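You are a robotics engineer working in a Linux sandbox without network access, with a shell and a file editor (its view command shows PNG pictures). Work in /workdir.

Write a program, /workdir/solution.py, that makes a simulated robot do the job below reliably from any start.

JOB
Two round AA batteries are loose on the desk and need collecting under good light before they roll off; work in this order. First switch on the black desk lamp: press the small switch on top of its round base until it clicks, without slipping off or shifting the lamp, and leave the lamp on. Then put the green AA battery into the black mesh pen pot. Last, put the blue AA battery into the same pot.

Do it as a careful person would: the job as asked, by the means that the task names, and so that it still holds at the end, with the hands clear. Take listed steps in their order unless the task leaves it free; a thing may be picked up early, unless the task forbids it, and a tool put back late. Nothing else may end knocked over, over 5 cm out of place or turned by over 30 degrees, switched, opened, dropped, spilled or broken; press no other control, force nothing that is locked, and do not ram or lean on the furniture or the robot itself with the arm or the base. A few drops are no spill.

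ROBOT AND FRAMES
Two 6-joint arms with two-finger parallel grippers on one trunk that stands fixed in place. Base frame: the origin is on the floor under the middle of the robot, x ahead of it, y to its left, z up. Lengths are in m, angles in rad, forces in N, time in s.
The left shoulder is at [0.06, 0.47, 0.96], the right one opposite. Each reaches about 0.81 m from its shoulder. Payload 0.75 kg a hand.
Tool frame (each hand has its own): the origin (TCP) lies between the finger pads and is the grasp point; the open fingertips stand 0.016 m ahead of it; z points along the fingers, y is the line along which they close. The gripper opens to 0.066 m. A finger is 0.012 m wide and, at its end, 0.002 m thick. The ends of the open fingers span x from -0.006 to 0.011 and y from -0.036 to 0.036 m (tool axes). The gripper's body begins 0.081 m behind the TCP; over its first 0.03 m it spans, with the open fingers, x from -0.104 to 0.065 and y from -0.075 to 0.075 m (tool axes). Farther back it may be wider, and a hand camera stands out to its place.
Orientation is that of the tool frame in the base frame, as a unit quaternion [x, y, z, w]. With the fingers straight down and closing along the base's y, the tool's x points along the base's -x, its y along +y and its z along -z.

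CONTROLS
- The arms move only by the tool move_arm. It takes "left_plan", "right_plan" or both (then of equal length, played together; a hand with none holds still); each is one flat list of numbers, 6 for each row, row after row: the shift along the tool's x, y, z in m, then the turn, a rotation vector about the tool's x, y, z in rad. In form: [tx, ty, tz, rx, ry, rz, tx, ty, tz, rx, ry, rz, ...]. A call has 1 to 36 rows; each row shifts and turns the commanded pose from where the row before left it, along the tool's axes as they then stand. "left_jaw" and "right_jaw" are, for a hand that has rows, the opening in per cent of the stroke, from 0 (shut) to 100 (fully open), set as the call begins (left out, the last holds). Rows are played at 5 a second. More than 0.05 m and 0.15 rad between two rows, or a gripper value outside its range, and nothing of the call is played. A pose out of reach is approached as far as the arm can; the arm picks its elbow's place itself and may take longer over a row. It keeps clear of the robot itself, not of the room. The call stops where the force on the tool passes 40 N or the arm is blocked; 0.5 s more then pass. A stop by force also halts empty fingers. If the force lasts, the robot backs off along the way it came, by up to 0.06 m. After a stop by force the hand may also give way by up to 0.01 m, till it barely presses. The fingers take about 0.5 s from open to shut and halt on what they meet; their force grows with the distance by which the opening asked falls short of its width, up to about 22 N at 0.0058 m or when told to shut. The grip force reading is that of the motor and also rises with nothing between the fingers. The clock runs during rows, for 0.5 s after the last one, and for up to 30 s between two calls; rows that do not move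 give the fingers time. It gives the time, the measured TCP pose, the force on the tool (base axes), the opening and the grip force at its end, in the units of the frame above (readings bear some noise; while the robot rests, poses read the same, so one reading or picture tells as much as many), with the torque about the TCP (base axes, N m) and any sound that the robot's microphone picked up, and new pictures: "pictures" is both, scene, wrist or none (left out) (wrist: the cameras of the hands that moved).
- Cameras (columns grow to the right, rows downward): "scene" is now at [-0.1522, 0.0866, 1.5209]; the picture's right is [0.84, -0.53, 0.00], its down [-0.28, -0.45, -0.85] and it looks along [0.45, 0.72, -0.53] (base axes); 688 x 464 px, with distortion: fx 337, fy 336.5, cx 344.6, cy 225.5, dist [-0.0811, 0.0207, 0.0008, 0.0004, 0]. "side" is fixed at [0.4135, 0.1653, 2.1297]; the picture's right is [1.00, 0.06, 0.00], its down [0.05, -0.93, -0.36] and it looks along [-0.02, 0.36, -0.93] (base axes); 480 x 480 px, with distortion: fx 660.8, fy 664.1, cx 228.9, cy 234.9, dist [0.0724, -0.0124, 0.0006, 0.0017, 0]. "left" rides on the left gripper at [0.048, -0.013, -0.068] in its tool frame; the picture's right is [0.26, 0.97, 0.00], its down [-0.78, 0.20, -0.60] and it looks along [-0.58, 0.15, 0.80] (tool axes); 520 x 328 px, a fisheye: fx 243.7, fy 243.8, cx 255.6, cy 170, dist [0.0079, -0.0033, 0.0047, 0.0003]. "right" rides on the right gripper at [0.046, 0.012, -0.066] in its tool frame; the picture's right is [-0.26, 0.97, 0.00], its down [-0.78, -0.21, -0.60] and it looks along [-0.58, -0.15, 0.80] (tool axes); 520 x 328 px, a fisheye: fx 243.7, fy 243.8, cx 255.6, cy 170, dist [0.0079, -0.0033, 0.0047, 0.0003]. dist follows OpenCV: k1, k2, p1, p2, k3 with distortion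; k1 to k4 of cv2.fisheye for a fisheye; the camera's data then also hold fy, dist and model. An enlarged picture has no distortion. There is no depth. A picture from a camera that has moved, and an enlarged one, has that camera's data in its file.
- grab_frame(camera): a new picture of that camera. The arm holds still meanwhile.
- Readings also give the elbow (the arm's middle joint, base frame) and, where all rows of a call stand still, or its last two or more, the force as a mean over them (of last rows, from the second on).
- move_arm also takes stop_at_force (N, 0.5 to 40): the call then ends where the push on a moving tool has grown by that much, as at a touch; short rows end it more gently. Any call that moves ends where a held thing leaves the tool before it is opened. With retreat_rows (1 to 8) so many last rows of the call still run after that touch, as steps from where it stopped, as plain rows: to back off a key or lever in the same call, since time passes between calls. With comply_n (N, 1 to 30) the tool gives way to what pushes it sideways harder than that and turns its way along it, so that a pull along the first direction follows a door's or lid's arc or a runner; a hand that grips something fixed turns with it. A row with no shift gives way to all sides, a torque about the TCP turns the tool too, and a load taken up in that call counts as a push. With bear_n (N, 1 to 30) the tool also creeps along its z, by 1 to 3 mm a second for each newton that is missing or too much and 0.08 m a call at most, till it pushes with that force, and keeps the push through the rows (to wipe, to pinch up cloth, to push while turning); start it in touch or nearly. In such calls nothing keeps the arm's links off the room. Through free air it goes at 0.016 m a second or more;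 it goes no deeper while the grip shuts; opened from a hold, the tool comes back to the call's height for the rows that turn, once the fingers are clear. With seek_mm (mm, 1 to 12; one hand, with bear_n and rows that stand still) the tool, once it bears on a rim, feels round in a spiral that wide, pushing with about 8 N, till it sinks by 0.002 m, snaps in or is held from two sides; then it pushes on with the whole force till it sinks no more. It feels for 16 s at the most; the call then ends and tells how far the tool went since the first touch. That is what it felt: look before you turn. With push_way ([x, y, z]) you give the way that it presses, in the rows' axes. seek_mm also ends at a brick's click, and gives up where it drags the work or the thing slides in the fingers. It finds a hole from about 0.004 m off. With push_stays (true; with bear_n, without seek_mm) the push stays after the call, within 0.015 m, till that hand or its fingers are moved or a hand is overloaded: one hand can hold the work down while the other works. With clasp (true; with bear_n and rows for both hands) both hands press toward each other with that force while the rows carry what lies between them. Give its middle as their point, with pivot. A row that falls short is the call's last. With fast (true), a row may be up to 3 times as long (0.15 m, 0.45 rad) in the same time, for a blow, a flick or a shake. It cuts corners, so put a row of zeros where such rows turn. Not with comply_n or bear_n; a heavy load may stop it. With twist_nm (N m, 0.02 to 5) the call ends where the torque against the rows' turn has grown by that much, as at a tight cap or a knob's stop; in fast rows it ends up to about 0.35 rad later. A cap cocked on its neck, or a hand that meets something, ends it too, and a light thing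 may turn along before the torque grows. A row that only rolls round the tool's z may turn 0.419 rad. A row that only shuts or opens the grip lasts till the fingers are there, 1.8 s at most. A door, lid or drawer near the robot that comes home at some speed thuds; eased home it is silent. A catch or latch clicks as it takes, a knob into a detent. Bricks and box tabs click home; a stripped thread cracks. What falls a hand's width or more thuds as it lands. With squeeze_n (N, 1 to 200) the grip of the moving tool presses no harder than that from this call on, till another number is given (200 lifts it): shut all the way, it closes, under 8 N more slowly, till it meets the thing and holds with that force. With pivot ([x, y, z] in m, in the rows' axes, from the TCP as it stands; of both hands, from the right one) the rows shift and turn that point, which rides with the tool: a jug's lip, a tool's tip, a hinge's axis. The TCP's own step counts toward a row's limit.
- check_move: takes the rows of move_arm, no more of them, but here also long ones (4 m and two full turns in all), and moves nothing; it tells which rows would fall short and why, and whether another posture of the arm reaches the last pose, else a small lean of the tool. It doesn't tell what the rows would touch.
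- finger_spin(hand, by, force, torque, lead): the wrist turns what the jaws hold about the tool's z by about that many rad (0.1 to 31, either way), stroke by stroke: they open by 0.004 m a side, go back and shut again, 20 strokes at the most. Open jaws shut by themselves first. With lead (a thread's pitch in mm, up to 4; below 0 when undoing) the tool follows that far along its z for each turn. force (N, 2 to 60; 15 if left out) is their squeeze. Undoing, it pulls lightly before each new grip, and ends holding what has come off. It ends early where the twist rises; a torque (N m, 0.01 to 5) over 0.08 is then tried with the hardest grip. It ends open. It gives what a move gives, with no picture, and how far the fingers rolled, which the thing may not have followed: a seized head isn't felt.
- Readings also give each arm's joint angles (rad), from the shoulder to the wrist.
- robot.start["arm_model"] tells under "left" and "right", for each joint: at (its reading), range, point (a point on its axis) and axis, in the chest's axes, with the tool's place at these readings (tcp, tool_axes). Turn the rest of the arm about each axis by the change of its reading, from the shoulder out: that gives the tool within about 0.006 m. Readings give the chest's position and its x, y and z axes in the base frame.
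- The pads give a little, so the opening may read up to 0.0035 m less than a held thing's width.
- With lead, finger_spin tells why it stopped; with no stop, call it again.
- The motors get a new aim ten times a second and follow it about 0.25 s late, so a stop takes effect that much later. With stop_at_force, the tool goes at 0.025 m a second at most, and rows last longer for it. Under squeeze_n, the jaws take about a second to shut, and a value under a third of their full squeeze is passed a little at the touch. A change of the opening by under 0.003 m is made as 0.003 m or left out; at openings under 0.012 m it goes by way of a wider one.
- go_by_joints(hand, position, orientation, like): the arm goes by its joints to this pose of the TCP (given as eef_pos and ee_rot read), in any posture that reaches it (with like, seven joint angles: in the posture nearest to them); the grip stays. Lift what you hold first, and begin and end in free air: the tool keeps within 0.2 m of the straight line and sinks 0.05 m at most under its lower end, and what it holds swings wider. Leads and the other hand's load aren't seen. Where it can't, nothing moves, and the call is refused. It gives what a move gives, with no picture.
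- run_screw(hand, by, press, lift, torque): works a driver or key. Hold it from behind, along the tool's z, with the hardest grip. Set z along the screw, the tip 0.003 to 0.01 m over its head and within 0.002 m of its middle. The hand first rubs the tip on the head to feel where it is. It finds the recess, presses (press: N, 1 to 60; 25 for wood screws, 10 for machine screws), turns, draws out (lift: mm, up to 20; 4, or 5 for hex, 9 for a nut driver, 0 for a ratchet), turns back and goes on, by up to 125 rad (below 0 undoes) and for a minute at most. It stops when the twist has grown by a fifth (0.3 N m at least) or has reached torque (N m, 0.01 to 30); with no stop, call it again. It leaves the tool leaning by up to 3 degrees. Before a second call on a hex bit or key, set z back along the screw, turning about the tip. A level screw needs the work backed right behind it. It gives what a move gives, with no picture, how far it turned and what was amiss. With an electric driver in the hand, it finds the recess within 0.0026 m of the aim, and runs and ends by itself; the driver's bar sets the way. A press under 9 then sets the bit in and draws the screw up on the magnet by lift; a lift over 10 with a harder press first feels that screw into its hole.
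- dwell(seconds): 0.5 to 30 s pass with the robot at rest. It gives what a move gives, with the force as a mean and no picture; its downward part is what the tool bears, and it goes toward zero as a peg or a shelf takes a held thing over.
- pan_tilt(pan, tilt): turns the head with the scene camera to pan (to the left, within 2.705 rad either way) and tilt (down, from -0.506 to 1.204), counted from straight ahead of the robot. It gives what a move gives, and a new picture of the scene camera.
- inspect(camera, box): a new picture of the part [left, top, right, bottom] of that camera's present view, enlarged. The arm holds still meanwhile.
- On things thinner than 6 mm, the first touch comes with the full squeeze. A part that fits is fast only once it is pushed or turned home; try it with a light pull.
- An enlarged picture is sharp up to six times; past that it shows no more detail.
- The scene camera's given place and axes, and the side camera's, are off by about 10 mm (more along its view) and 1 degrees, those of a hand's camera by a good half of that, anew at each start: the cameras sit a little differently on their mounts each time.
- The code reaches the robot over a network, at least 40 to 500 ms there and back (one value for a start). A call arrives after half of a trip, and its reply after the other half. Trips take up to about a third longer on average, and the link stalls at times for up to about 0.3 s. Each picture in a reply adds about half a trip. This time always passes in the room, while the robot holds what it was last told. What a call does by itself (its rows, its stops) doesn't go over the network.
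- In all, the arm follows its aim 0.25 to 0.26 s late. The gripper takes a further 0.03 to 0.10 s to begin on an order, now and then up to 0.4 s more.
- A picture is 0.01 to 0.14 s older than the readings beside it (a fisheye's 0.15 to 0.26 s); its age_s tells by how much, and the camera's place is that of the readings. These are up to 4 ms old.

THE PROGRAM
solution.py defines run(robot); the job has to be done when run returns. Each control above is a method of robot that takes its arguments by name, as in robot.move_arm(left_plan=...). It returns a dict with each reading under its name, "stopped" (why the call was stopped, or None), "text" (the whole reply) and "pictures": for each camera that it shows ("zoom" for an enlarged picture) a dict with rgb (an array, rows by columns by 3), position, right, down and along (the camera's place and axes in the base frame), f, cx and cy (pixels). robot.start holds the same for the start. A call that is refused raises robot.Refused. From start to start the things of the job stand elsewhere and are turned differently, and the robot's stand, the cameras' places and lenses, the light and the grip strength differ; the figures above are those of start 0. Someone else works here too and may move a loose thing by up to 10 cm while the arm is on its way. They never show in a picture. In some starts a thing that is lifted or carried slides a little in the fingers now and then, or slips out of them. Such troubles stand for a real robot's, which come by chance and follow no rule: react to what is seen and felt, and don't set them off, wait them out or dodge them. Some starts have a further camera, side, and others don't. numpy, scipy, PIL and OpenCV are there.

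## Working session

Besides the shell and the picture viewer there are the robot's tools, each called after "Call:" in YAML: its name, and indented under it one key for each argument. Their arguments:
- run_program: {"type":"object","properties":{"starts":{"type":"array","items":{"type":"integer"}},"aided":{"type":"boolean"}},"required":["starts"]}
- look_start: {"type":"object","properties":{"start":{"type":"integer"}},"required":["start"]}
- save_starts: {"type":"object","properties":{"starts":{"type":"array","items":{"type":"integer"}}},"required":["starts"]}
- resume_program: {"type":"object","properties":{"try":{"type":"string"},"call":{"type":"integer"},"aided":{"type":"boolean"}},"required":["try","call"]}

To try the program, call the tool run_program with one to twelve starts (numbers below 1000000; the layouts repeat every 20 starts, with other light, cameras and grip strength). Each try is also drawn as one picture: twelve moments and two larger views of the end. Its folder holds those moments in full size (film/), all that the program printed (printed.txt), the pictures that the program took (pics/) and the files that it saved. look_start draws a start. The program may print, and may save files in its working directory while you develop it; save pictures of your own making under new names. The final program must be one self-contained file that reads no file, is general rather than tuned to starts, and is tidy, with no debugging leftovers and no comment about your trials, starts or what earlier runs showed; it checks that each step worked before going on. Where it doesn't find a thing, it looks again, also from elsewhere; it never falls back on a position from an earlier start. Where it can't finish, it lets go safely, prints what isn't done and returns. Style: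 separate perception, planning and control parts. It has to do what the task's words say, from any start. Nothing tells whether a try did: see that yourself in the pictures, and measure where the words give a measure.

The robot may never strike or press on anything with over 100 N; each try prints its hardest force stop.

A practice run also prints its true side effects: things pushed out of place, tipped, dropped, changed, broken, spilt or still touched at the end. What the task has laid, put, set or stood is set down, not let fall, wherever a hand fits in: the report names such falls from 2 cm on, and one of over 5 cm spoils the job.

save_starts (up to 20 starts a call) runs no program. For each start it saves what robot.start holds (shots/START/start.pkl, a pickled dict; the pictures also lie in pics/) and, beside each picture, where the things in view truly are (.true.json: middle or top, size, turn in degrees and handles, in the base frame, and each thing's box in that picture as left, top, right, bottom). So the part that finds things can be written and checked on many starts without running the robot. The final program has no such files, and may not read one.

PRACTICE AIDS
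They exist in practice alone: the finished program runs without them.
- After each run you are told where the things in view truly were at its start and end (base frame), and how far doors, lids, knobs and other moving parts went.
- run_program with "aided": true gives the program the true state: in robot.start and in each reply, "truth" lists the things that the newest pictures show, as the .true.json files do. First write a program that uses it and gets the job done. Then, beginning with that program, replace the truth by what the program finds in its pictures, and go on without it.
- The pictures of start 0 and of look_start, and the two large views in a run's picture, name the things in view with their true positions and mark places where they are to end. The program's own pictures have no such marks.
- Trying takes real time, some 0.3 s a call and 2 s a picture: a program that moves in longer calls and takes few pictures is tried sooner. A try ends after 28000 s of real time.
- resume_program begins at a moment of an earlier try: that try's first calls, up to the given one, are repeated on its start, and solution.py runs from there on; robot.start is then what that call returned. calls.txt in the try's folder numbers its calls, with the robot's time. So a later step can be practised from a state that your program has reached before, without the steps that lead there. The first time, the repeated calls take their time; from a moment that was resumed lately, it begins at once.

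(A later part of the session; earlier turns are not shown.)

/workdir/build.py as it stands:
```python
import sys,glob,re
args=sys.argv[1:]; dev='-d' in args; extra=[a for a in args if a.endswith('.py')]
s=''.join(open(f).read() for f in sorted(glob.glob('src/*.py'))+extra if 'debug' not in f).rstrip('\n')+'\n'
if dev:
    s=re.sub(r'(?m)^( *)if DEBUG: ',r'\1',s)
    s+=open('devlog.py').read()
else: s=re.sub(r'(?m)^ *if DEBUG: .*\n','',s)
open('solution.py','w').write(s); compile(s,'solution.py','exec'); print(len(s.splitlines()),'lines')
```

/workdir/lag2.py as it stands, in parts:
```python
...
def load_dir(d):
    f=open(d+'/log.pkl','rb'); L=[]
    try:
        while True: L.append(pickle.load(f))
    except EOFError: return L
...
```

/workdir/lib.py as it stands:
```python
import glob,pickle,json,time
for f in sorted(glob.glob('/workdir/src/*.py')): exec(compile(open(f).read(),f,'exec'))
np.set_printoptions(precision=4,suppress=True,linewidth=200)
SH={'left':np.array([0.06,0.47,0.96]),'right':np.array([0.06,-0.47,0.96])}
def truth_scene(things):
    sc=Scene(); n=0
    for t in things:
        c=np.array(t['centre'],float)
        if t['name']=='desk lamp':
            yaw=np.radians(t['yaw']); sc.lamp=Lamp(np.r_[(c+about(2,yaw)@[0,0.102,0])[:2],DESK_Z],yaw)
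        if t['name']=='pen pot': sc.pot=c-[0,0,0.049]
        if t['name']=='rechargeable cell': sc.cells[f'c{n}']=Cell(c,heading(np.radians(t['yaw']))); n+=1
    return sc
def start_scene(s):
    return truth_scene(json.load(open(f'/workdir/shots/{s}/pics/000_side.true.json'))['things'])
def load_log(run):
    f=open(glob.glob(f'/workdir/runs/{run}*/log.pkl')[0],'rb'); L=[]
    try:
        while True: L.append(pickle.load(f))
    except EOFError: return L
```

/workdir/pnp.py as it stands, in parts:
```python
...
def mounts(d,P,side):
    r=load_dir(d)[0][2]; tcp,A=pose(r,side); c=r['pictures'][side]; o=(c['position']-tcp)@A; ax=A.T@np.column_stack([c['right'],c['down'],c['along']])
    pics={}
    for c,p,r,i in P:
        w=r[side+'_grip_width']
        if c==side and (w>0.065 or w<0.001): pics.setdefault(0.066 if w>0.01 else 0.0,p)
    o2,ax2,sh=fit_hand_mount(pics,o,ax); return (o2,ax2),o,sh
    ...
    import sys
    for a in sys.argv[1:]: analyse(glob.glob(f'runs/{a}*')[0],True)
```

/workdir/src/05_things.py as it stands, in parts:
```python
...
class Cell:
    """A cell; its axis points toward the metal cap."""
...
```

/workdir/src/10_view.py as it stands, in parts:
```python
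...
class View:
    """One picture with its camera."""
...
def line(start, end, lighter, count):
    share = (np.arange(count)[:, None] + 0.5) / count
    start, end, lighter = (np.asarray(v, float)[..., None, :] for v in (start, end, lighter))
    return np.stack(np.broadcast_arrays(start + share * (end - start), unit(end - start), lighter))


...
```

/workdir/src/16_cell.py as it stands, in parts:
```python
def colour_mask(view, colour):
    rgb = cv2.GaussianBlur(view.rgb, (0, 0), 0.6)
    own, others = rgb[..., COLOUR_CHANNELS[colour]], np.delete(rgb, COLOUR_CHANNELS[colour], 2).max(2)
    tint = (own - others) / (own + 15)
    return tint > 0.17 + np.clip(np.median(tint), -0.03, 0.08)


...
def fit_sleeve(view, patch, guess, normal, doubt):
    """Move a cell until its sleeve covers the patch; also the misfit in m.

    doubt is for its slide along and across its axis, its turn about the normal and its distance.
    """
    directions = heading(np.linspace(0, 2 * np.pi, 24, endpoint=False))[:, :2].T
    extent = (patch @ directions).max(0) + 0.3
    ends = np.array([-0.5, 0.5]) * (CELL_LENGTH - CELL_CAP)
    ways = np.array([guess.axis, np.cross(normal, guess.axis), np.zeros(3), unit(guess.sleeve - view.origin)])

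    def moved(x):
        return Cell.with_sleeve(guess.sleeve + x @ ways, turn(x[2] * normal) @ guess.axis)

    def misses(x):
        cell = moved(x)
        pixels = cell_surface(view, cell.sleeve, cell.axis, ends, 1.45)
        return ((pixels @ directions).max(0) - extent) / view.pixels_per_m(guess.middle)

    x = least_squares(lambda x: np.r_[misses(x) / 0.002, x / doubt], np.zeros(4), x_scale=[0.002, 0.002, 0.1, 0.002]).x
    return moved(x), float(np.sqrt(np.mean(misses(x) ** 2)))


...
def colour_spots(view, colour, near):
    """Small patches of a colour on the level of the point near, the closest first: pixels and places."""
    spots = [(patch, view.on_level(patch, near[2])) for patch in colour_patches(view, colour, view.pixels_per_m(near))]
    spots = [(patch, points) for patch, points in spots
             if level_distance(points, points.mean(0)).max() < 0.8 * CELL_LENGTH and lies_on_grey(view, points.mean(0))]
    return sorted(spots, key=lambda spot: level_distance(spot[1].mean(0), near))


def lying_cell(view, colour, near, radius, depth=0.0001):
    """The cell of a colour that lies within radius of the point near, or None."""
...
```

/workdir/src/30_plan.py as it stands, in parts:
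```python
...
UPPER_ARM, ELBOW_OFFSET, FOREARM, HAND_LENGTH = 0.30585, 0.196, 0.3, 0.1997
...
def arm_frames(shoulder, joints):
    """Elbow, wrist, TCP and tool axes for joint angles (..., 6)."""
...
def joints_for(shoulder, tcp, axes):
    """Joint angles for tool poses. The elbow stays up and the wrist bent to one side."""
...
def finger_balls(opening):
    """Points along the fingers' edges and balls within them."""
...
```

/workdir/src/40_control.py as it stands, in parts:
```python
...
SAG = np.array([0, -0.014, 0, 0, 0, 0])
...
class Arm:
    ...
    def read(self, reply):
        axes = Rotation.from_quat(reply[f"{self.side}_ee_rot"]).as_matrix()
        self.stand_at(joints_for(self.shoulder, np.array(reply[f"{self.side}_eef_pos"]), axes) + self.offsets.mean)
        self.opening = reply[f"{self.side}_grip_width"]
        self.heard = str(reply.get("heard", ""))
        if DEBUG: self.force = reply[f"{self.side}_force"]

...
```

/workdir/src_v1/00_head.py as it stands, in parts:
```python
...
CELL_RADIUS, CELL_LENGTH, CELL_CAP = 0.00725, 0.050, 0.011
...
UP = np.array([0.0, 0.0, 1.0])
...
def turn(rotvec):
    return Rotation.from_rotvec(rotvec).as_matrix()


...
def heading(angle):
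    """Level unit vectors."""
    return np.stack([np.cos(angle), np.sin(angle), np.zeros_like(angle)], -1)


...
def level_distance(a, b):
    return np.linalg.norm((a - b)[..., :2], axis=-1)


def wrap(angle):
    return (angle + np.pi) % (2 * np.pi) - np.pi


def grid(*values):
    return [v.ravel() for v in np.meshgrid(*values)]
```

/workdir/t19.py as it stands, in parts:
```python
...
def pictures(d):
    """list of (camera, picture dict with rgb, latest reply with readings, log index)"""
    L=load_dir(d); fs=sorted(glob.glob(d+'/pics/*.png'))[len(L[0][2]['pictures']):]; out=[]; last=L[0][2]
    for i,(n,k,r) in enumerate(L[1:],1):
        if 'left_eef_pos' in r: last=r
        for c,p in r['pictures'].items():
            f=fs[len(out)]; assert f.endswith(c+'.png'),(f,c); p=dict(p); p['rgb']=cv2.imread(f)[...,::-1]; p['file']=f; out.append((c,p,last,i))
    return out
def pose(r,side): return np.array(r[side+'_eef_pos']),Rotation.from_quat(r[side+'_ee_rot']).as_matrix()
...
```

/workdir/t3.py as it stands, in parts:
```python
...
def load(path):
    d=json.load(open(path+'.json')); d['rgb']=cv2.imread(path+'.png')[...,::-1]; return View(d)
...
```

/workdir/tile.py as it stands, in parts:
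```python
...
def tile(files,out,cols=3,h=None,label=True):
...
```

```bash
cd /workdir && cut -c1-330 runs/014_start61/debug.txt | sed -n '5,200p'
```

```text
foot 1.66
head 5 [-0.0001  0.0031 -0.0135] [-0.7496  0.7578 -0.4425]
foot 1.61
lamp 0.95 0.85 1.53 0.72
  pot [0.4904 0.062  0.76  ] 0.58
    green [-0.7 -1.5 -0. ] misfit 0.8
    shine [255.  83.]
    blue [-5.3  1.7 -0. ] misfit 0.7
    shine [293.  93.]
SURVEY 18 Scene(lamp=Lamp(foot=array([ 0.4686, -0.149 ,  0.76  ]), yaw=np.float64(0.017453292519943295)), pot=array([0.4904, 0.062 , 0.76  ]), cells={'green': Cell(middle=array([0.3192, 0.0779, 0.7673]), axis=array([ 0.1373, -0.9905,  0.    ])), 'blue': Cell(middle=array([0.3853, 0.0122, 0.7673]), axis=array([-0.6889,  0.7249,  
PRESS right [ 0.46  0.6   1.95  2.35  0.35 -1.2 ]
      travel 20 [0.3 1.1 3.5] bias [ -3.   9.   0.  16.   0. -19.]
    mount [ 0.05    0.0149 -0.0608] 0.83
    button [14.4 -8.4 10.1] 0.85
      offsets [ 0.8  0.6  0.8 -1.8  0.8 -0. ] tcp moved [-11.    6.   -8.6]
      slide 27 [ 1.2 -1.7 -2.6] bias [ -0.   9.   0.  22.   0. -22.] [-11.1, -6.5, 4.3] 
      slide 28 [ 0.  -0.3 -2.6] bias [ -0.   4.   1.  14.   6. -19.] [9.2, 3.5, -5.3] 
      slide 29 [-2.   0.8 -3.4] bias [-2. -2.  1. -5.  6.  2.] [10.2, 6.7, -6.3] 
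    button [ 0.7  1.2 -2.3] 0.85
      offsets [ 0.7  0.3  0.9 -2.5  0.8 -0.1] tcp moved [-0.2 -0.8  1.7]
      slide 31 [ 1.6 -0.1  2.3] bias [ -2.   1.   1.  17.   9. -15.] [-9.3, -4.5, 7.2] 
      slide 32 [0.8 0.3 1.3] bias [ -2.   3.   2.  16.  10. -15.] [1.8, 1.2, 6.6] 
      slide 33 [-0.2  0.3  0.2] bias [-2.  3.  2.  5. 10. -8.] [2.2, 0.9, 5.8] 
    button [ 2.4 -1.5 -0.2] 0.83
      offsets [ 1.   0.2  0.9 -3.1  0.3 -0.5] tcp moved [-1.7  2.   0.1]
      slide 35 [-0.4  0.7  0.9] bias [ -2.   5.   2.  13.  10. -21.] [3.0, 1.3, 5.3] 
    button [ 0.4 -0.4 -0.4] 0.75
      slide 37 [-0.5  1.1  0.2] bias [ -2.   5.   2.   8.   7. -10.] [-4.0, -2.1, 8.0] 
      push 1.5 [ 0.5127 -0.1895  0.7953] [-6.2, -1.8, 6.8] click [0.0014]
      slide 41 [-2.1 -1.7 -7.8] bias [ -2.  -9.   2. -25.   5.  21.] [11.5, 5.0, -11.6] 
      slide 42 [-2.4  1.8  1.5] bias [-5. -9.  2. -3.  5. -3.] [11.3, 6.6, -7.8] 
      travel 44 [-7.5 -0.5  3.5] bias [10.  0. -1. -9.  0.  4.]
foot 1.77
lamp 0.96 0.85 1.52 0.73
  pot [0.4919 0.0618 0.76  ] 0.54
    green [-0.4 -1.6 -0. ] misfit 0.8
    shine [256.  83.]
    blue [-4.9  1.2 -0. ] misfit 0.8
    shine [293.  93.]
SURVEY 50 Scene(lamp=Lamp(foot=array([ 0.4688, -0.1487,  0.7599]), yaw=np.float64(0.008726646259971648)), pot=array([0.4919, 0.0618, 0.76  ]), cells={'green': Cell(middle=array([0.3192, 0.0779, 0.7673]), axis=array([ 0.1363, -0.9907,  0.    ])), 'blue': Cell(middle=array([0.3853, 0.0122, 0.7673]), axis=array([-0.6866,  0.727 ,  
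PICK green left [-1.05  0.9   1.13  0.12  1.4   0.35] 0.042 0.066
      travel 51 [-0.  -0.3 -1.1] bias [ 0.  2. -6. -1.  0.  5.]
    mount [ 0.0424 -0.0082 -0.0679] 0.81
  GLANCE 57
  pot [0.7368 0.7016 0.76  ] 0.27
  pot [ 0.6862 -0.7749  0.76  ] 0.26
  pot [0.7336 0.6297 0.76  ] 0.21
    green [-0.4 -1.3 -0. ] misfit 0.8
    shine [253.  91.]
    blue [-5.4 -1.  -0. ] misfit 2.2
    green [ -7.2  -0.8 -17. ] misfit 0.3
    shine [129. 233.]
      offsets [ 0.1 -1.1 -0.6  1.1  0.9  0. ] tcp moved [ 3.6  1.9 13.2]
    turn 3.0
      slide 64 [ 1.3 -2.5 -0.1] bias [ 0.  2.  8. -1. -2. -3.] [2.1, -5.6, 6.1] 
      slide 65 [-0.8  1.7 -4.6] bias [ 0. -5.  8. -1. -2. -3.] [9.9, -17.2, -2.4] 
      slide 66 [-0.3  1.1 -3. ] bias [  0. -11.   7.  -1.  -2.  -3.] [-4.4, 6.0, -6.6] 
    green [ 1.2 -0.9  5.9] misfit 0.3
    shine [128. 214.]
      offsets [-0.1 -0.7 -0.3  1.1  0.6 -0.1] tcp moved [-1.2  0.6 -4.4]
    turn -0.0
      slide 68 [-0.1 -0.9  3.5] bias [ 0. -4.  7. -1. -5. -3.] [3.2, -4.2, 5.1] 
      slide 69 [-0.2 -0.2 -0.2] bias [ 1. -1.  7. -1. -5. -3.] [2.4, -5.7, 5.3] 
    green [0.  0.4 2.5] misfit 0.2
    shine [118. 186.]
      offsets [-0.1 -0.6 -0.3  1.1  0.4 -0.1] tcp moved [-0.1 -0.4 -1.5]
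    turn -1.0
      slide 71 [-0.   0.3 -1.3] bias [ 1. -1.  7. -1. -3. -3.] [-11.7, 18.7, 2.4] 
      slide 72 [ 1.2 -0.7  7.6] bias [  1.  12.   7.  -1. -14.  -9.] [0.0, -2.7, 17.6] 
    green [0.  0.2 1.9] misfit 0.2
    shine [116. 178.]
    gripped 0.0132 Cell(middle=array([ 0.0119, -0.    ,  0.0132]), axis=array([-0.9511,  0.    , -0.309 ]))
      slide 75 [  1.2   2.5 -15.7] bias [  1. -23.   7.  -1.  -8.   2.] [0.1, 0.9, -8.6] 
      slide 76 [ 1.5 -1.   8. ] bias [-0. -3.  1. -1.  2.  2.] [-13.7, 26.3, -3.5] 
    held 0.6
    load 0.0129 Cell(middle=array([0.0138, 0.    , 0.0148]), axis=array([-0.9248,  0.    , -0.3804]))
PUT green [-0.76  0.75  1.22  0.    0.74 -0.  ]
      travel 78 [-0.4  0.5 -9.4] bias [ 0.  0.  2.  0. -5. -2.]
  GLANCE 79
  pot [0.4919 0.0614 0.76  ] 0.58
    blue [-4.9  0.4 -0. ] misfit 0.8
    shine [281.  84.]
    held 0.6
    load 0.0129 Cell(middle=array([0.0137, 0.    , 0.0158]), axis=array([-0.9286,  0.    , -0.371 ]))
    rim [ 1.5 -0.8  9.1] 0.34
      offsets [-0.1  0.  -0.1  1.1  0.5 -0.1] tcp moved [-1.5  0.6 -7.3]
      slide 83 [ 0.9 -0.1 -0.8] bias [ 0.  0.  2.  0. -8. -2.] [-9.8, 9.1, 0.6] 
    held 0.6
    load 0.0129 Cell(middle=array([0.0136, 0.    , 0.0161]), axis=array([-0.9333,  0.    , -0.3592]))
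    rim [-0.4  0.6  0.7] 0.33
      offsets [-0.1  0.  -0.1  1.1  0.4 -0.1] tcp moved [ 0.2 -0.4 -0.3]
      slide 85 [ 1.   0.4 -2.2] bias [ 0.  0.  4.  0. -8.  3.] [4.1, -2.4, 6.7] 
      slide 86 [-0.9  0.7 -4.5] bias [ 0. -4.  4. -3. -8.  6.] [16.2, -13.3, 0.2] 
      slide 87 [-0.6  0.4 -2.7] bias [ 0. -8.  3. -3. -8.  6.] [4.8, -4.1, -4.6] 
    held 0.6
    load 0.0129 Cell(middle=array([0.0136, 0.    , 0.0162]), axis=array([-0.9299,  0.    , -0.3678]))
    rim [-0.1  2.9 -1.1] 0.37
      offsets [-0.4  0.  -0.2  1.2  0.1  0.1] tcp moved [-0.5 -2.7  1.4]
      slide 89 [-1.2 -0.5 -0.7] bias [  1. -10.   3.  -3.  -8.  -2.] [-4.9, 4.3, -7.9] 
      slide 90 [ 1.4 -0.6  3.7] bias [ 1. -4.  3.  1. -8. -2.] [3.2, -2.2, 6.5] 
    rim [-1.7  1.9  0.6] 0.42
    held 0.6
    load 0.0129 Cell(middle=array([0.0135, 0.    , 0.0165]), axis=array([-0.9276,  0.    , -0.3735]))
    low [0.04  0.071]
    released 0.0199 
      slide 93 [ 0.8  0.4 -9.3] bias [  1. -21.   3.  -0.  -3.   4.] [-0.2, 1.2, -9.3] 
      slide 94 [0.4 0.8 2. ] bias [  0. -21.   3.  -0.   3.   4.] [18.1, -16.0, -0.8] 
    hand sees 24
      travel 96 [-6.3 -1.9  2.8] bias [20.  0.  0. -6.  0. 17.]
foot 1.77
lamp 0.96 0.83 1.51 0.72
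  pot [0.4929 0.0603 0.76  ] 0.54
    blue [-5.7  1.7 -0. ] misfit 0.8
    shine [294.  93.]
SURVEY 101 Scene(lamp=Lamp(foot=array([ 0.4689, -0.1488,  0.7599]), yaw=np.float64(0.017453292519943295)), pot=array([0.4929, 0.0603, 0.76  ]), cells={'blue': Cell(middle=array([0.3853, 0.0122, 0.7673]), axis=array([-0.6881,  0.7256,  0.    ]))}) warmth 0.239 {'green': 613, 'blue': 0}
PICK blue left [-1.02  0.7   1.57  0.36  0.51  2.63] 0.042 0.064
      travel 103 [ 1.1 -0.5  1.9] bias [ -0.   0.  13.   0. -16.   0.]
  GLANCE 105
  pot [0.737  0.7018 0.76  ] 0.27
  pot [ 0.6881 -0.7767  0.76  ] 0.3
  pot [0.7336 0.6295 0.76  ] 0.21
    blue [-4.5  0.9 -0. ] misfit 0.9
    shine [289.  94.]
    blue [ 2.1 -8.9 -7.4] misfit 0.3
    shine [240. 120.]
      offsets [-0.4 -0.5 -0.2  1.4  1.7  0.1] tcp moved [-0.9  4.9  3.1]
    turn -1.0
      slide 111 [-0.8  0.5 -3.7] bias [ -0.   0.   8.   1. -16.  -1.] [-9.1, 12.6, 4.5] 
      slide 112 [ 0.5 -0.2 -2.6] bias [-0. -5.  6.  1. -6. -1.] [-1.6, 4.6, -6.3] 
      slide 113 [ 0.5  0.6 -2.5] bias [-0. -9.  3.  1.  0. -0.] [0.5, 2.0, -7.3] 
    blue [-0.6  1.3  1.7] misfit 0.3
    shine [205. 110.]
      offsets [-0.4 -0.3 -0.4  1.4  1.5  0.1] tcp moved [ 0.5 -1.  -0.8]
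    turn 0.0
      slide 115 [0.  0.9 2.7] bias [-0. -2.  3. -3. -3.  1.] [1.4, -1.3, 5.7] 
      slide 116 [-0.1 -0.7  0.6] bias [-0. -2.  3. -3. -6.  5.] [-8.1, 14.2, 3.7] 
    blue [-0.1  0.4  2. ] misfit 0.2
    shine [189. 111.]
      offsets [-0.4 -0.1 -0.4  1.5  1.4  0.2] tcp moved [ 0.  -0.3 -1. ]
    turn -0.0
      slide 118 [-1.3 -1.3 -1.2] bias [ 2. -2.  4. -3. -6. 10.] [6.6, -12.2, -1.4] 
      slide 119 [ 0.   1.5 -2.5] bias [ 2. -5.  4. -0. -6.  3.] [5.0, -7.2, -5.3] 
      slide 120 [-0.2  2.4 -2.5] bias [ 1. -7.  4. -0. -6. -6.] [2.9, -2.6, -6.4] 
      slide 121 [ 2.  -1.2  6.9] bias [ 1.  6.  4. -5. -7.  2.] [-7.9, 12.1, 9.9] 
    blue [0.4 0.3 2. ] misfit 0.1
    shine [184. 111.]
    gripped 0.0132 Cell(middle=array([0.0116, 0.0002, 0.0161]), axis=array([-0.9135, -0.0354, -0.4052]))
      slide 124 [ -1.    2.3 -11.2] bias [  1. -15.   4.  -5.  -5.   4.] [-1.2, 0.3, -8.4] 
      slide 125 [-0.6  0.3  1.6] bias [  1. -15.   4.  -7.   2.   7.] [9.1, -15.0, -3.4] 
    held 0.3
    load 0.0129 Cell(middle=array([0.0095, 0.    , 0.0154]), axis=array([-0.8817,  0.    , -0.4718]))
PUT blue [-0.76  0.75  1.21  0.    0.74 -0.  ]
      travel 127 [-0.4  0.8 -2.3] bias [ 1.  0. -2.  0.  0. -0.]
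  GLANCE 128
  pot [0.4928 0.0602 0.76  ] 0.62
    held 0.3
    load 0.0129 Cell(middle=array([0.0096, 0.    , 0.0155]), axis=array([-0.8788,  0.    , -0.4771]))
    rim [-4.2  1.7  1.1] 0.29
      offsets [-0.3 -0.  -0.4  1.7  0.5  0.2] tcp moved [ 2.7 -0.9 -0.2]
      slide 131 [ 0.5  0.4 -1.2] bias [ 1.  0. -3. -1.  1. -0.] [-17.8, 16.1, -3.4] 
    held 0.3
    load 0.0129 Cell(middle=array([0.0097, 0.    , 0.0155]), axis=array([-0.875 ,  0.    , -0.4842]))
    rim [ 0.4 -0.   1.9] 0.34
      offsets [-0.4  0.1 -0.3  1.7  0.5  0.1] tcp moved [-0.4  0.1 -1.4]
      slide 133 [-0.1  0.3 -0.3] bias [ 1.  0.  2. -2. -7.  3.] [3.3, -3.4, 5.7] 
    held 0.4
    load 0.0129 Cell(middle=array([0.0097, 0.    , 0.0154]), axis=array([-0.8675,  0.    , -0.4975]))
    rim [ 0.9  2.9 -0.2] 0.34
      offsets [-0.6  0.1 -0.4  1.5  0.3  0.3] tcp moved [-1.2 -2.6  0.5]
      slide 135 [ 0.9 -0.  -0.2] bias [  1.   0.   9.   4. -12.  -3.] [2.4, -2.1, -0.3] 
      slide 136 [ 0.2  1.7 -4.2] bias [  0.   0.   9.   3. -12.  -2.] [5.0, -3.0, 4.8] 
    rim [-2.1  1.5  0.6] 0.39
    held 0.8
    load 0.0129 Cell(middle=array([0.0089, 0.    , 0.0157]), axis=array([-0.7598,  0.    , -0.6501]))
    low [0.031 0.07 ]
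    released 0.0182 
      slide 139 [ -1.8   1.6 -13.4] bias [  0. -13. -10.   3.   6.   0.] [-0.5, 2.1, -9.8] 
      slide 140 [ 1.1  0.4 -0.4] bias [  0. -21.  -8.   3.  -0.   0.] [1.7, -0.4, -8.5] 
    hand sees 35
      travel 142 [-5.8 -0.7  3. ] bias [-4.  0.  0.  5.  1. -2.]
foot 1.77
lamp 0.96 0.85 1.52 0.72
  pot [0.4895 0.0621 0.76  ] 0.6
SURVEY 146 Scene(lamp=Lamp(foot=array([ 0.4689, -0.1487,  0.7599]), yaw=np.float64(0.008726646259971648)), pot=array([0.4895, 0.0621, 0.76  ]), cells={}) warmth 0.239 {'green': 602, 'blue': 462}
Done
```

View /workdir/runs/014_start62/film.png

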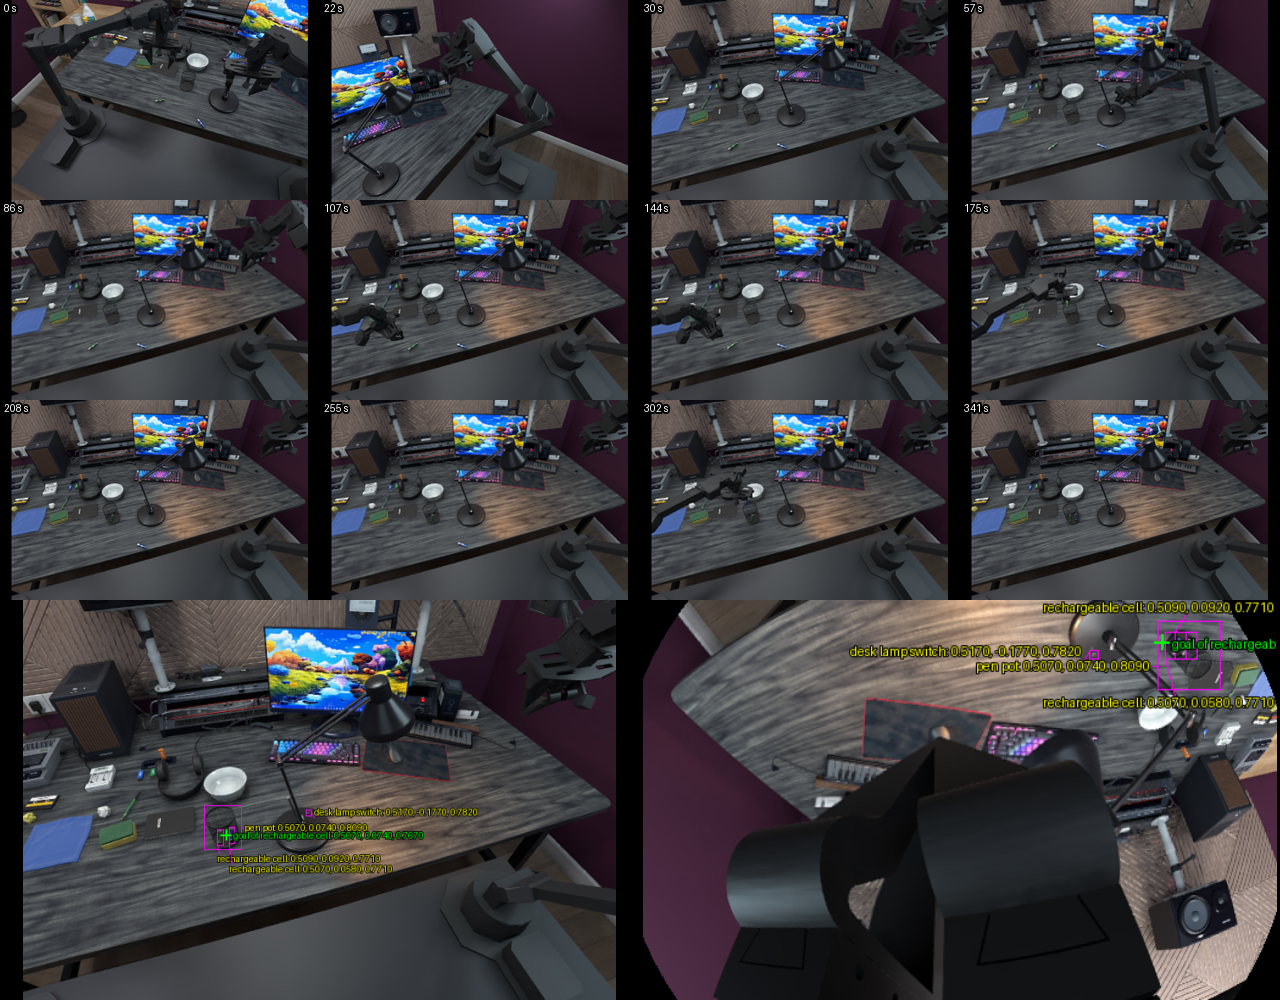

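```bash
cd /workdir && python3 build.py && cp solution.py sol_v1.py; grep -n -B7 -A3 Trouble runs/014_start62/debug.txt | cut -c1-200; cat lag2.py | head -40
```

```text
1261 lines
67-    shine [201. 113.]
68-      offsets [ 0.8 -0.8 -0.1 -1.2  1.7 -0.2] tcp moved [-0.6  0.2 -0.8]
69-    turn -1.0
70-      slide 68 [-0.1 -0.5 -0.8] bias [ 1.  3.  4. -2. -3.  4.] [-3.7, 1.7, -0.1] 
71-      slide 69 [ 1.5 -1.   6.5] bias [ 1. 21.  4.  2. -8.  1.] [-4.8, 3.5, 23.6] 
72-    green [ 0.2 -0.4  1.2] misfit 0.2
73-    shine [176. 107.]
74:Trouble: the left arm was stopped (stopped in row 1 (left hand): the force on the tool passed its limit at 40 N (the readings are from after the stop); the commanded pose is now the measured one)
75-      slide 72 [-0.8  2.  -9.4] bias [ -1.  -5.   4.   6.  -3. -11.] [-1.4, -0.3, -10.0] 
76-      slide 73 [-0.5  1.1 -0.6] bias [-1. -5. -4.  6.  5. -8.] [0.4, -1.1, -10.4] 
77-      travel 74 [-6.2  1.5  2.7] bias [-8.  0. -4.  1.  2. -4.]
--
180-    shine [191. 107.]
181-      offsets [ 1.  -0.6  0.2 -1.8  1.4 -0.2] tcp moved [-0.2  0.5 -0.7]
182-    turn -1.0
183-      slide 140 [ 0.4 -0.2 -1.4] bias [-1. -4.  6. -6. -1.  6.] [-9.9, 17.4, 1.8] 
184-      slide 141 [ 1.3 -1.3  5.5] bias [ -1.   2.  12.  -6. -11.   4.] [-5.8, 10.9, 14.3] 
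185-    blue [ 0.1 -0.3  1.6] misfit 0.2
186-    shine [184. 103.]
187:Trouble: the left arm was stopped (stopped in row 1 (left hand): the force on the tool passed its limit at 40 N (the readings are from after the stop); the commanded pose is now the measured one)
188-      slide 144 [-0.4 -0.  -6.9] bias [-1. -4. -3. -1. 14. -2.] [7.8, -14.0, -7.4] 
189-      slide 145 [-2.1  0.9 -2.8] bias [  1.  -4. -12.   0.  16.  -8.] [-0.3, -1.0, -7.8] 
190-      travel 146 [-6.5  4.5 -3.4] bias [-84.   7. -20.  47.  18. -49.]
from lib import *
import sys
def load_dir(d):
    f=open(d+'/log.pkl','rb'); L=[]
    try:
        while True: L.append(pickle.load(f))
    except EOFError: return L
def collect(dirs,level,dz=0.0):
    out=[]
    for d in dirs:
        L=load_dir(d)
        for side in('left','right'):
            r=L[0][2]; p=np.array(r[side+'_eef_pos']); A=Rotation.from_quat(r[side+'_ee_rot']).as_matrix(); S=SH[side]
            qm=joints_for(S,p,A)
            if level:
                _,_,p,A=arm_frames(S,qm+np.array([0,dz[0],dz[1],0,dz[2],0]))
            for n,k,r in L[1:]:
                if n!='move_arm' or side+'_plan' not in k: continue
                if r['stopped'] or 'out of reach' in r['text']: break
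                qs=[]
                for row in np.reshape(k[side+'_plan'],(-1,6)):
                    p=p+A@row[:3]; A=A@turn(row[3:]); qs.append(joints_for(S,p,A))
                q=joints_for(S,np.array(r[side+'_eef_pos']),Rotation.from_quat(r[side+'_ee_rot']).as_matrix())
                last=q-qm; qm=q
                if len(qs)>6: last=qs[-1]-qs[-7]
                out.append(np.r_[wrap(qs[-1]-q),last,q])
    return np.array(out)
def report(D):
    for j in range(6):
        f=D[D[:,6+j]>0.01,j]*1000; b=D[D[:,6+j]<-0.01,j]*1000
        print(j,'fwd %d: %.1f +- %.1f'%(len(f),np.median(f),f.std()) if len(f) else '','| back %d: %.1f +- %.1f'%(len(b),np.median(b),b.std()) if len(b) else '')
if __name__=='__main__':
    dirs=sorted(glob.glob('runs/011*'))
    for lv,dz in((1,(-.01,0,0)),(1,(0,-.01,0)),(1,(0,0,-.01)),(1,(-.008,-.008,0)),(1,(-.005,-.008,0.002))): print(lv,dz); report(collect(dirs,lv,dz))
```

```bash
cd /workdir && cat > lag3.py <<'E'
from lag2 import *
def collect2(dirs):
    out=[]
    for d in dirs:
        L=load_dir(d)
        for side in('left','right'):
            r=L[0][2]; p=np.array(r[side+'_eef_pos']); A=Rotation.from_quat(r[side+'_ee_rot']).as_matrix(); S=SH[side]
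            qm=joints_for(S,p,A); _,_,p,A=arm_frames(S,qm+SAG); qc=qm+SAG
            for n,k,r in L[1:]:
                if n!='move_arm' or side+'_plan' not in k: continue
                if r['stopped'] or 'out of reach' in r['text']: break
                qs=[qc]
                for row in np.reshape(k[side+'_plan'],(-1,6)):
                    p=p+A@row[:3]; A=A@turn(row[3:]); qs.append(joints_for(S,p,A))
                qc=qs[-1]; t=np.array(r[side+'_eef_pos'])
                q=joints_for(S,t,Rotation.from_quat(r[side+'_ee_rot']).as_matrix())
                last=q-qm; qm=q
                if len(qs)>9: last=qs[-1]-qs[-8]
                if t[2]<0.787 or len(qs)>36: continue
                e,w,tc,_=arm_frames(S,q)
                out.append(np.r_[wrap(qs[-1]-q),last,q,level_distance(e,S)*np.sign(q[1]+ELBOW_OFFSET),(w-e)@heading(q[0]),(tc-w)@heading(q[0]),int(d.split('start')[1])])
    return np.array(out)
if __name__=='__main__':
    D=collect2([d for a in sys.argv[1:] for d in sorted(glob.glob(f'runs/{a}*'))]); print(D.shape)
    import matplotlib; matplotlib.use('Agg'); import matplotlib.pyplot as plt
    fig,ax=plt.subplots(2,3,figsize=(14,7)); ax=ax.ravel()
    for j in range(6):
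        x=[D[:,18]+D[:,19]+.3*D[:,20],D[:,18]+.7*D[:,19]+.3*D[:,20],D[:,19]+.5*D[:,20],D[:,16],D[:,20],D[:,20]][j]
        for s,c in((1,'r'),(-1,'b')):
            m=s*D[:,6+j]>0.006; ax[j].scatter(x[m],D[m,j]*1000,c=c,s=8)
        ax[j].grid(); ax[j].set_title(str(j))
    plt.tight_layout(); plt.savefig('t.png',dpi=80)
E
python3 -c "import matplotlib" && python3 lag3.py 013 014 012
```

```text
Traceback (most recent call last):
  File "<string>", line 1, in <module>
    import matplotlib
ModuleNotFoundError: No module named 'matplotlib'
```

```bash
cd /workdir && cat > t20.py <<'E'
from t19 import *
ims=[]
for d in('runs/014_start61','runs/014_start62'):
    P=[x for x in pictures(d) if x[0]=='left']
    for c,p,r,i in P:
        if i in ((63,67,70,73,117,122) if '61' in d else (60,64,67,70,139,142)): 
            v=View(p); im=cv2.resize(v.rgb[...,::-1].astype('u1'),None,fx=2,fy=2,interpolation=cv2.INTER_CUBIC)
            m=colour_mask(v,'green' if i<100 else 'blue'); M=cv2.resize(m.astype('u1'),None,fx=2,fy=2,interpolation=cv2.INTER_NEAREST)
            cs,_=cv2.findContours(M,cv2.RETR_EXTERNAL,cv2.CHAIN_APPROX_NONE); im=(255*(im/255)**.6).astype('u1'); cv2.drawContours(im,cs,-1,(0,0,255),1)
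            ims.append(im[60:460,350:700])
    print([x[3] for x in P])
tile(ims,'t2.png',4)
E
python3 t20.py
```

```text
[53, 55, 63, 67, 70, 73, 77, 82, 84, 88, 91, 95, 110, 114, 117, 122, 126, 130, 132, 134, 137, 141]
[55, 57, 63, 65, 67, 70, 87, 89, 91, 95, 99, 104, 108, 111, 114, 118, 132, 136, 139, 142, 159, 161, 165, 170, 174, 178, 182, 185, 189, 193]
```

```bash
cd /workdir && cat > plot.py <<'E'
import numpy as np,cv2
def scatter(sets,title='',size=(420,300)):
    W,H=size; im=np.full((H,W,3),255,'u1'); X=np.concatenate([s[0] for s in sets]); Y=np.concatenate([s[1] for s in sets])
    x0,x1,y0,y1=X.min(),X.max(),*np.percentile(Y,[0.5,99.5]); f=lambda x,y:(int(40+(x-x0)/(x1-x0+1e-9)*(W-50)),int(H-25-(y-y0)/(y1-y0+1e-9)*(H-45)))
    for y in np.linspace(y0,y1,6): cv2.line(im,f(x0,y),f(x1,y),(220,220,220)); cv2.putText(im,'%.3g'%y,(0,f(x0,y)[1]),0,0.35,(0,0,0))
    for x in np.linspace(x0,x1,5): cv2.putText(im,'%.2g'%x,(f(x,y0)[0]-12,H-5),0,0.35,(0,0,0))
    for x,y,c in sets:
        for a,b in zip(x,y): cv2.circle(im,f(a,b),2,c,-1)
    cv2.putText(im,title,(W//2,12),0,0.45,(0,0,0)); return im
E
python3 - <<'E'
s=open('/workdir/lag3.py').read(); s=s[:s.index('    import matplotlib')]+'''    from plot import scatter; ims=[]
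    for j in range(6):
        x=[D[:,18]+D[:,19]+.3*D[:,20],D[:,18]+.7*D[:,19]+.3*D[:,20],D[:,19]+.5*D[:,20],D[:,16],D[:,20],D[:,20]][j]
        ims.append(scatter([(x[s*D[:,6+j]>0.006],D[s*D[:,6+j]>0.006,j]*1000,c) for s,c in((1,(0,0,255)),(-1,(255,0,0)))],str(j)))
    cv2.imwrite('t.png',np.vstack([np.hstack(ims[:3]),np.hstack(ims[3:])]))
'''
open('/workdir/lag3.py','w').write(s)
E
python3 lag3.py 013 014 012
```

```text
(170, 22)
```

View /workdir/t.png

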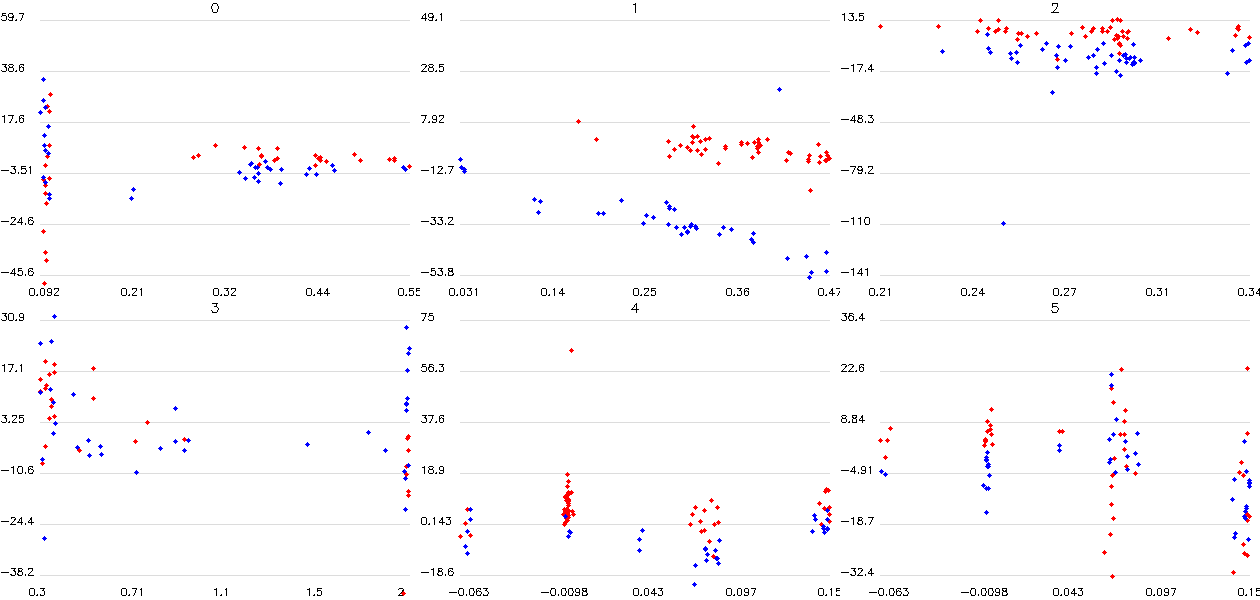

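View /workdir/t2.png

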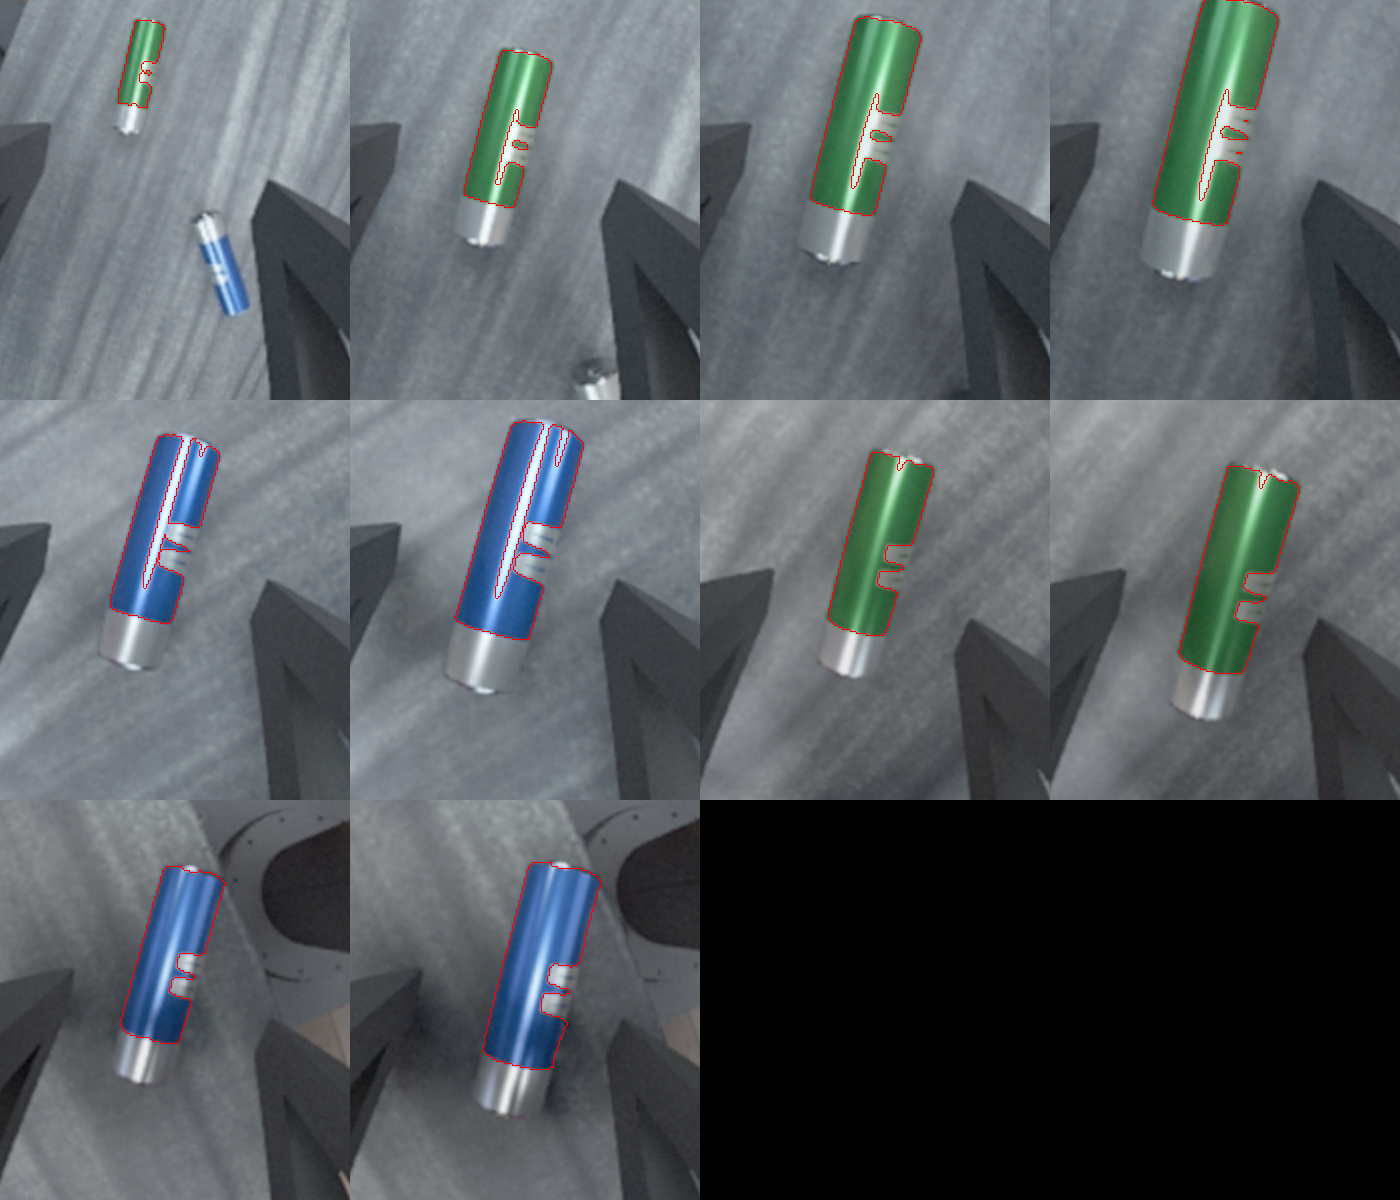

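```bash
cd /workdir && cat > t21.py <<'E'
from pnp import *
import lib
seqs={'runs/014_start61':[('green',(63,67,70)),('blue',(110,114,117,122))],'runs/014_start62':[('green',(63,65,67,70)),('green',(87,89,91,95)),('blue',(132,136,139,142)),('blue',(159,161,165,170))]}
for d,ss in seqs.items():
    P=pictures(d); m,o,sh=mounts(d,P,'left'); print(d,m[0]-o,sh); sc=start_scene(int(d[-2:])%20)
    for col,ids in ss:
        T=list(sc.cells.values())[col=='blue']; T=Cell(T.middle,-T.axis); out=[]
        for c,p,r,i in P:
            if i in ids:
                tcp,A=pose(r,'left'); v=View(p,tcp+A@m[0],A@m[1]); c=lying_cell(v,col,T.sleeve,0.06,0.05)
                out.append((v.origin,c.sleeve-v.origin)); lastz=(tcp[2]+(A[2]@finger_balls(.042)[:,:3].T).min())
        O=np.array([a for a,b in out]); R=np.array([b for a,b in out])
        f=least_squares(lambda x:(O+R*x[3]-x[:3]).ravel(),[*T.sleeve,1])
        print(col,'range',np.linalg.norm(R,axis=1).round(3),'scale',f.x[3].round(3),'res',(np.abs(f.fun).max()*1000).round(1),'desk by scale %.4f, by size %.4f, tip at last %.4f'%(f.x[2]-CELL_RADIUS,(O+R)[-1,2]-CELL_RADIUS,lastz))
E
python3 t21.py; cat >> lag3.py <<'E'
    x=D[:,18]+.7*D[:,19]+.3*D[:,20]
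    for s in(1,-1):
        m=s*D[:,7]>0.006
        for nm,X in(('all',np.c_[np.ones(len(D)),D[:,18:21]]),('wrist',np.c_[np.ones(len(D)),D[:,18]+D[:,19]]),('mix',np.c_[np.ones(len(D)),x])):
            f=least_squares(lambda c:X[m]@c-D[m,1]*1000,np.zeros(X.shape[1]),loss='cauchy',f_scale=3); print(s,nm,f.x.round(1),np.median(abs(f.fun)).round(1))
    for j in(0,2,3,4,5): print(j,[np.median(D[(s*D[:,6+j]>0.006)&(x>.2),j]*1000).round(1) for s in(1,-1)])
E
python3 lag3.py 013 014 012
```

```text
runs/014_start61 [-0.004   0.0047  0.    ] 0.81
green range [0.232 0.13  0.104] scale 0.9 res 2.0 desk by scale 0.7660, by size 0.7551, tip at last 0.7724
blue range [0.238 0.139 0.108 0.093] scale 0.925 res 3.6 desk by scale 0.7671, by size 0.7596, tip at last 0.7639
runs/014_start62 [ 0.0038 -0.0005 -0.0052] 0.86
green range [0.234 0.143 0.111 0.098] scale 0.928 res 2.5 desk by scale 0.7639, by size 0.7564, tip at last 0.7603
green range [0.228 0.142 0.109 0.098] scale 0.941 res 2.2 desk by scale 0.7621, by size 0.7558, tip at last 0.7597
blue range [0.233 0.139 0.114 0.097] scale 0.952 res 3.4 desk by scale 0.7598, by size 0.7554, tip at last 0.7578
blue range [0.235 0.143 0.111 0.103] scale 0.949 res 3.4 desk by scale 0.7604, by size 0.7551, tip at last 0.7625
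(170, 22)
1 all [ 14.  -32.6 -43.7  -4.4] 1.5
1 wrist [ 12.3 -35.5] 1.7
1 mix [ 10.2 -35.5] 2.3
-1 all [ -5.4 -86.3 -72.5 -22.6] 2.7
-1 wrist [ -4.1 -81.6] 2.3
-1 mix [ -8.  -87.5] 3.3
0 [np.float64(2.6), np.float64(-2.2)]
2 [np.float64(6.4), np.float64(-9.2)]
3 [np.float64(9.2), np.float64(-1.7)]
4 [np.float64(5.2), np.float64(-3.8)]
5 [np.float64(3.8), np.float64(-5.4)]
```

```bash
cd /workdir && python3 - <<'E'
import json
for t in json.load(open('shots/1/pics/000_side.true.json'))['things']:
    if 'cell' in t['name'] or 'pot' in t['name']: print(t)
E
sed -i 's/extent = (patch @ directions).max(0) + 0.3/extent = (patch @ directions).max(0) + MASK_SHRINKAGE/' src/16_cell.py
sed -i 's/^COLOUR_CHANNELS = .*/&\nMASK_SHRINKAGE = 0.3  # pixels that a coloured patch loses at its edge/' src/00_head.py
cat > t22.py <<'E'
from pnp import *
import lib
seqs={'runs/014_start61':[('blue',(110,114,117,122))],'runs/014_start62':[('green',(63,65,67,70)),('green',(87,89,91,95)),('blue',(132,136,139,142))]}
data=[]
for d,ss in seqs.items():
    P=pictures(d); m,o,sh=mounts(d,P,'left'); sc=start_scene(int(d[-2:])%20)
    for col,ids in ss:
        T=list(sc.cells.values())[col=='blue']; T=Cell(T.middle,-T.axis); vs=[]
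        for c,p,r,i in P:
            if i in ids:
                tcp,A=pose(r,'left'); vs.append(View(p,tcp+A@m[0],A@m[1])); lastz=(tcp[2]+(A[2]@finger_balls(.042)[:,:3].T).min())
        data.append((col,T,vs,lastz))
for R_,cap,e in((0.00725,.011,.3),(0.00725,.011,1),(0.0071,.012,.3),(0.0071,.012,.8),(0.007,.012,.8),(0.0071,.013,.5),(0.0071,.0125,.8)):
    lib.CELL_RADIUS,lib.CELL_CAP,lib.MASK_SHRINKAGE=R_,cap,e; S=[];C=[];M=[]
    for col,T,vs,lastz in data:
        cs=[lying_cell(v,col,T.sleeve,0.06,0.05) for v in vs]; O=np.array([v.origin for v in vs]); R=np.array([c.sleeve for c in cs])-O
        M.append(np.mean([fit_sleeve(v,colour_spots(v,col,c.sleeve)[0][0],c,UP,[.02,.02,2,.05])[1] for v,c in zip(vs,cs)]))
        f=least_squares(lambda x:(O+R*x[3]-x[:3]).ravel(),[*T.sleeve,1]); S.append(f.x[3]); C.append(lastz-(O+R)[-1,2]+R_)
    print(R_,cap,e,'scale',np.round(S,3),'contact',(np.array(C)*1000).round(1),'misfit',(np.array(M)*1000).round(2))
E
python3 t22.py
```

```text
{'name': 'rechargeable cell', 'centre': [0.32, 0.079, 0.767], 'size': [0.05, 0.014, 0.015], 'yaw': 99.0, 'tilt': 0, 'foot_top_z': [0.76, 0.774], 'box': [265, 243, 291, 260]}
{'name': 'pen pot', 'centre': [0.493, 0.063, 0.809], 'size': [0.08, 0.08, 0.098], 'yaw': -119.0, 'tilt': 0, 'foot_top_z': [0.76, 0.858], 'box': [272, 315, 322, 362]}
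{'name': 'rechargeable cell', 'centre': [0.386, 0.014, 0.767], 'size': [0.05, 0.014, 0.015], 'yaw': -48.0, 'tilt': 0, 'foot_top_z': [0.76, 0.774], 'box': [245, 280, 265, 305]}
0.00725 0.011 0.3 scale [0.925 0.928 0.941 0.952] contact [4.3 3.8 3.9 2.4] misfit [0.23 0.29 0.26 0.35]
0.00725 0.011 1 scale [0.973 0.976 0.989 1.001] contact [3.  2.4 2.4 1. ] misfit [0.24 0.28 0.24 0.36]
0.0071 0.012 0.3 scale [0.947 0.95  0.965 0.975] contact [ 1.9  1.4  1.4 -0.1] misfit [0.23 0.29 0.26 0.35]
0.0071 0.012 0.8 scale [0.983 0.985 1.    1.011] contact [ 1.   0.3  0.4 -1.1] misfit [0.23 0.27 0.24 0.35]
0.007 0.012 0.8 scale [0.986 0.989 1.003 1.014] contact [ 0.6 -0.1 -0.  -1.5] misfit [0.23 0.27 0.23 0.35]
0.0071 0.013 0.5 scale [0.98  0.984 0.998 1.009] contact [-0.2 -0.9 -0.8 -2.3] misfit [0.25 0.31 0.29 0.36]
0.0071 0.0125 0.8 scale [0.993 0.995 1.01  1.021] contact [ 0.1 -0.6 -0.5 -2. ] misfit [0.24 0.28 0.26 0.35]
```

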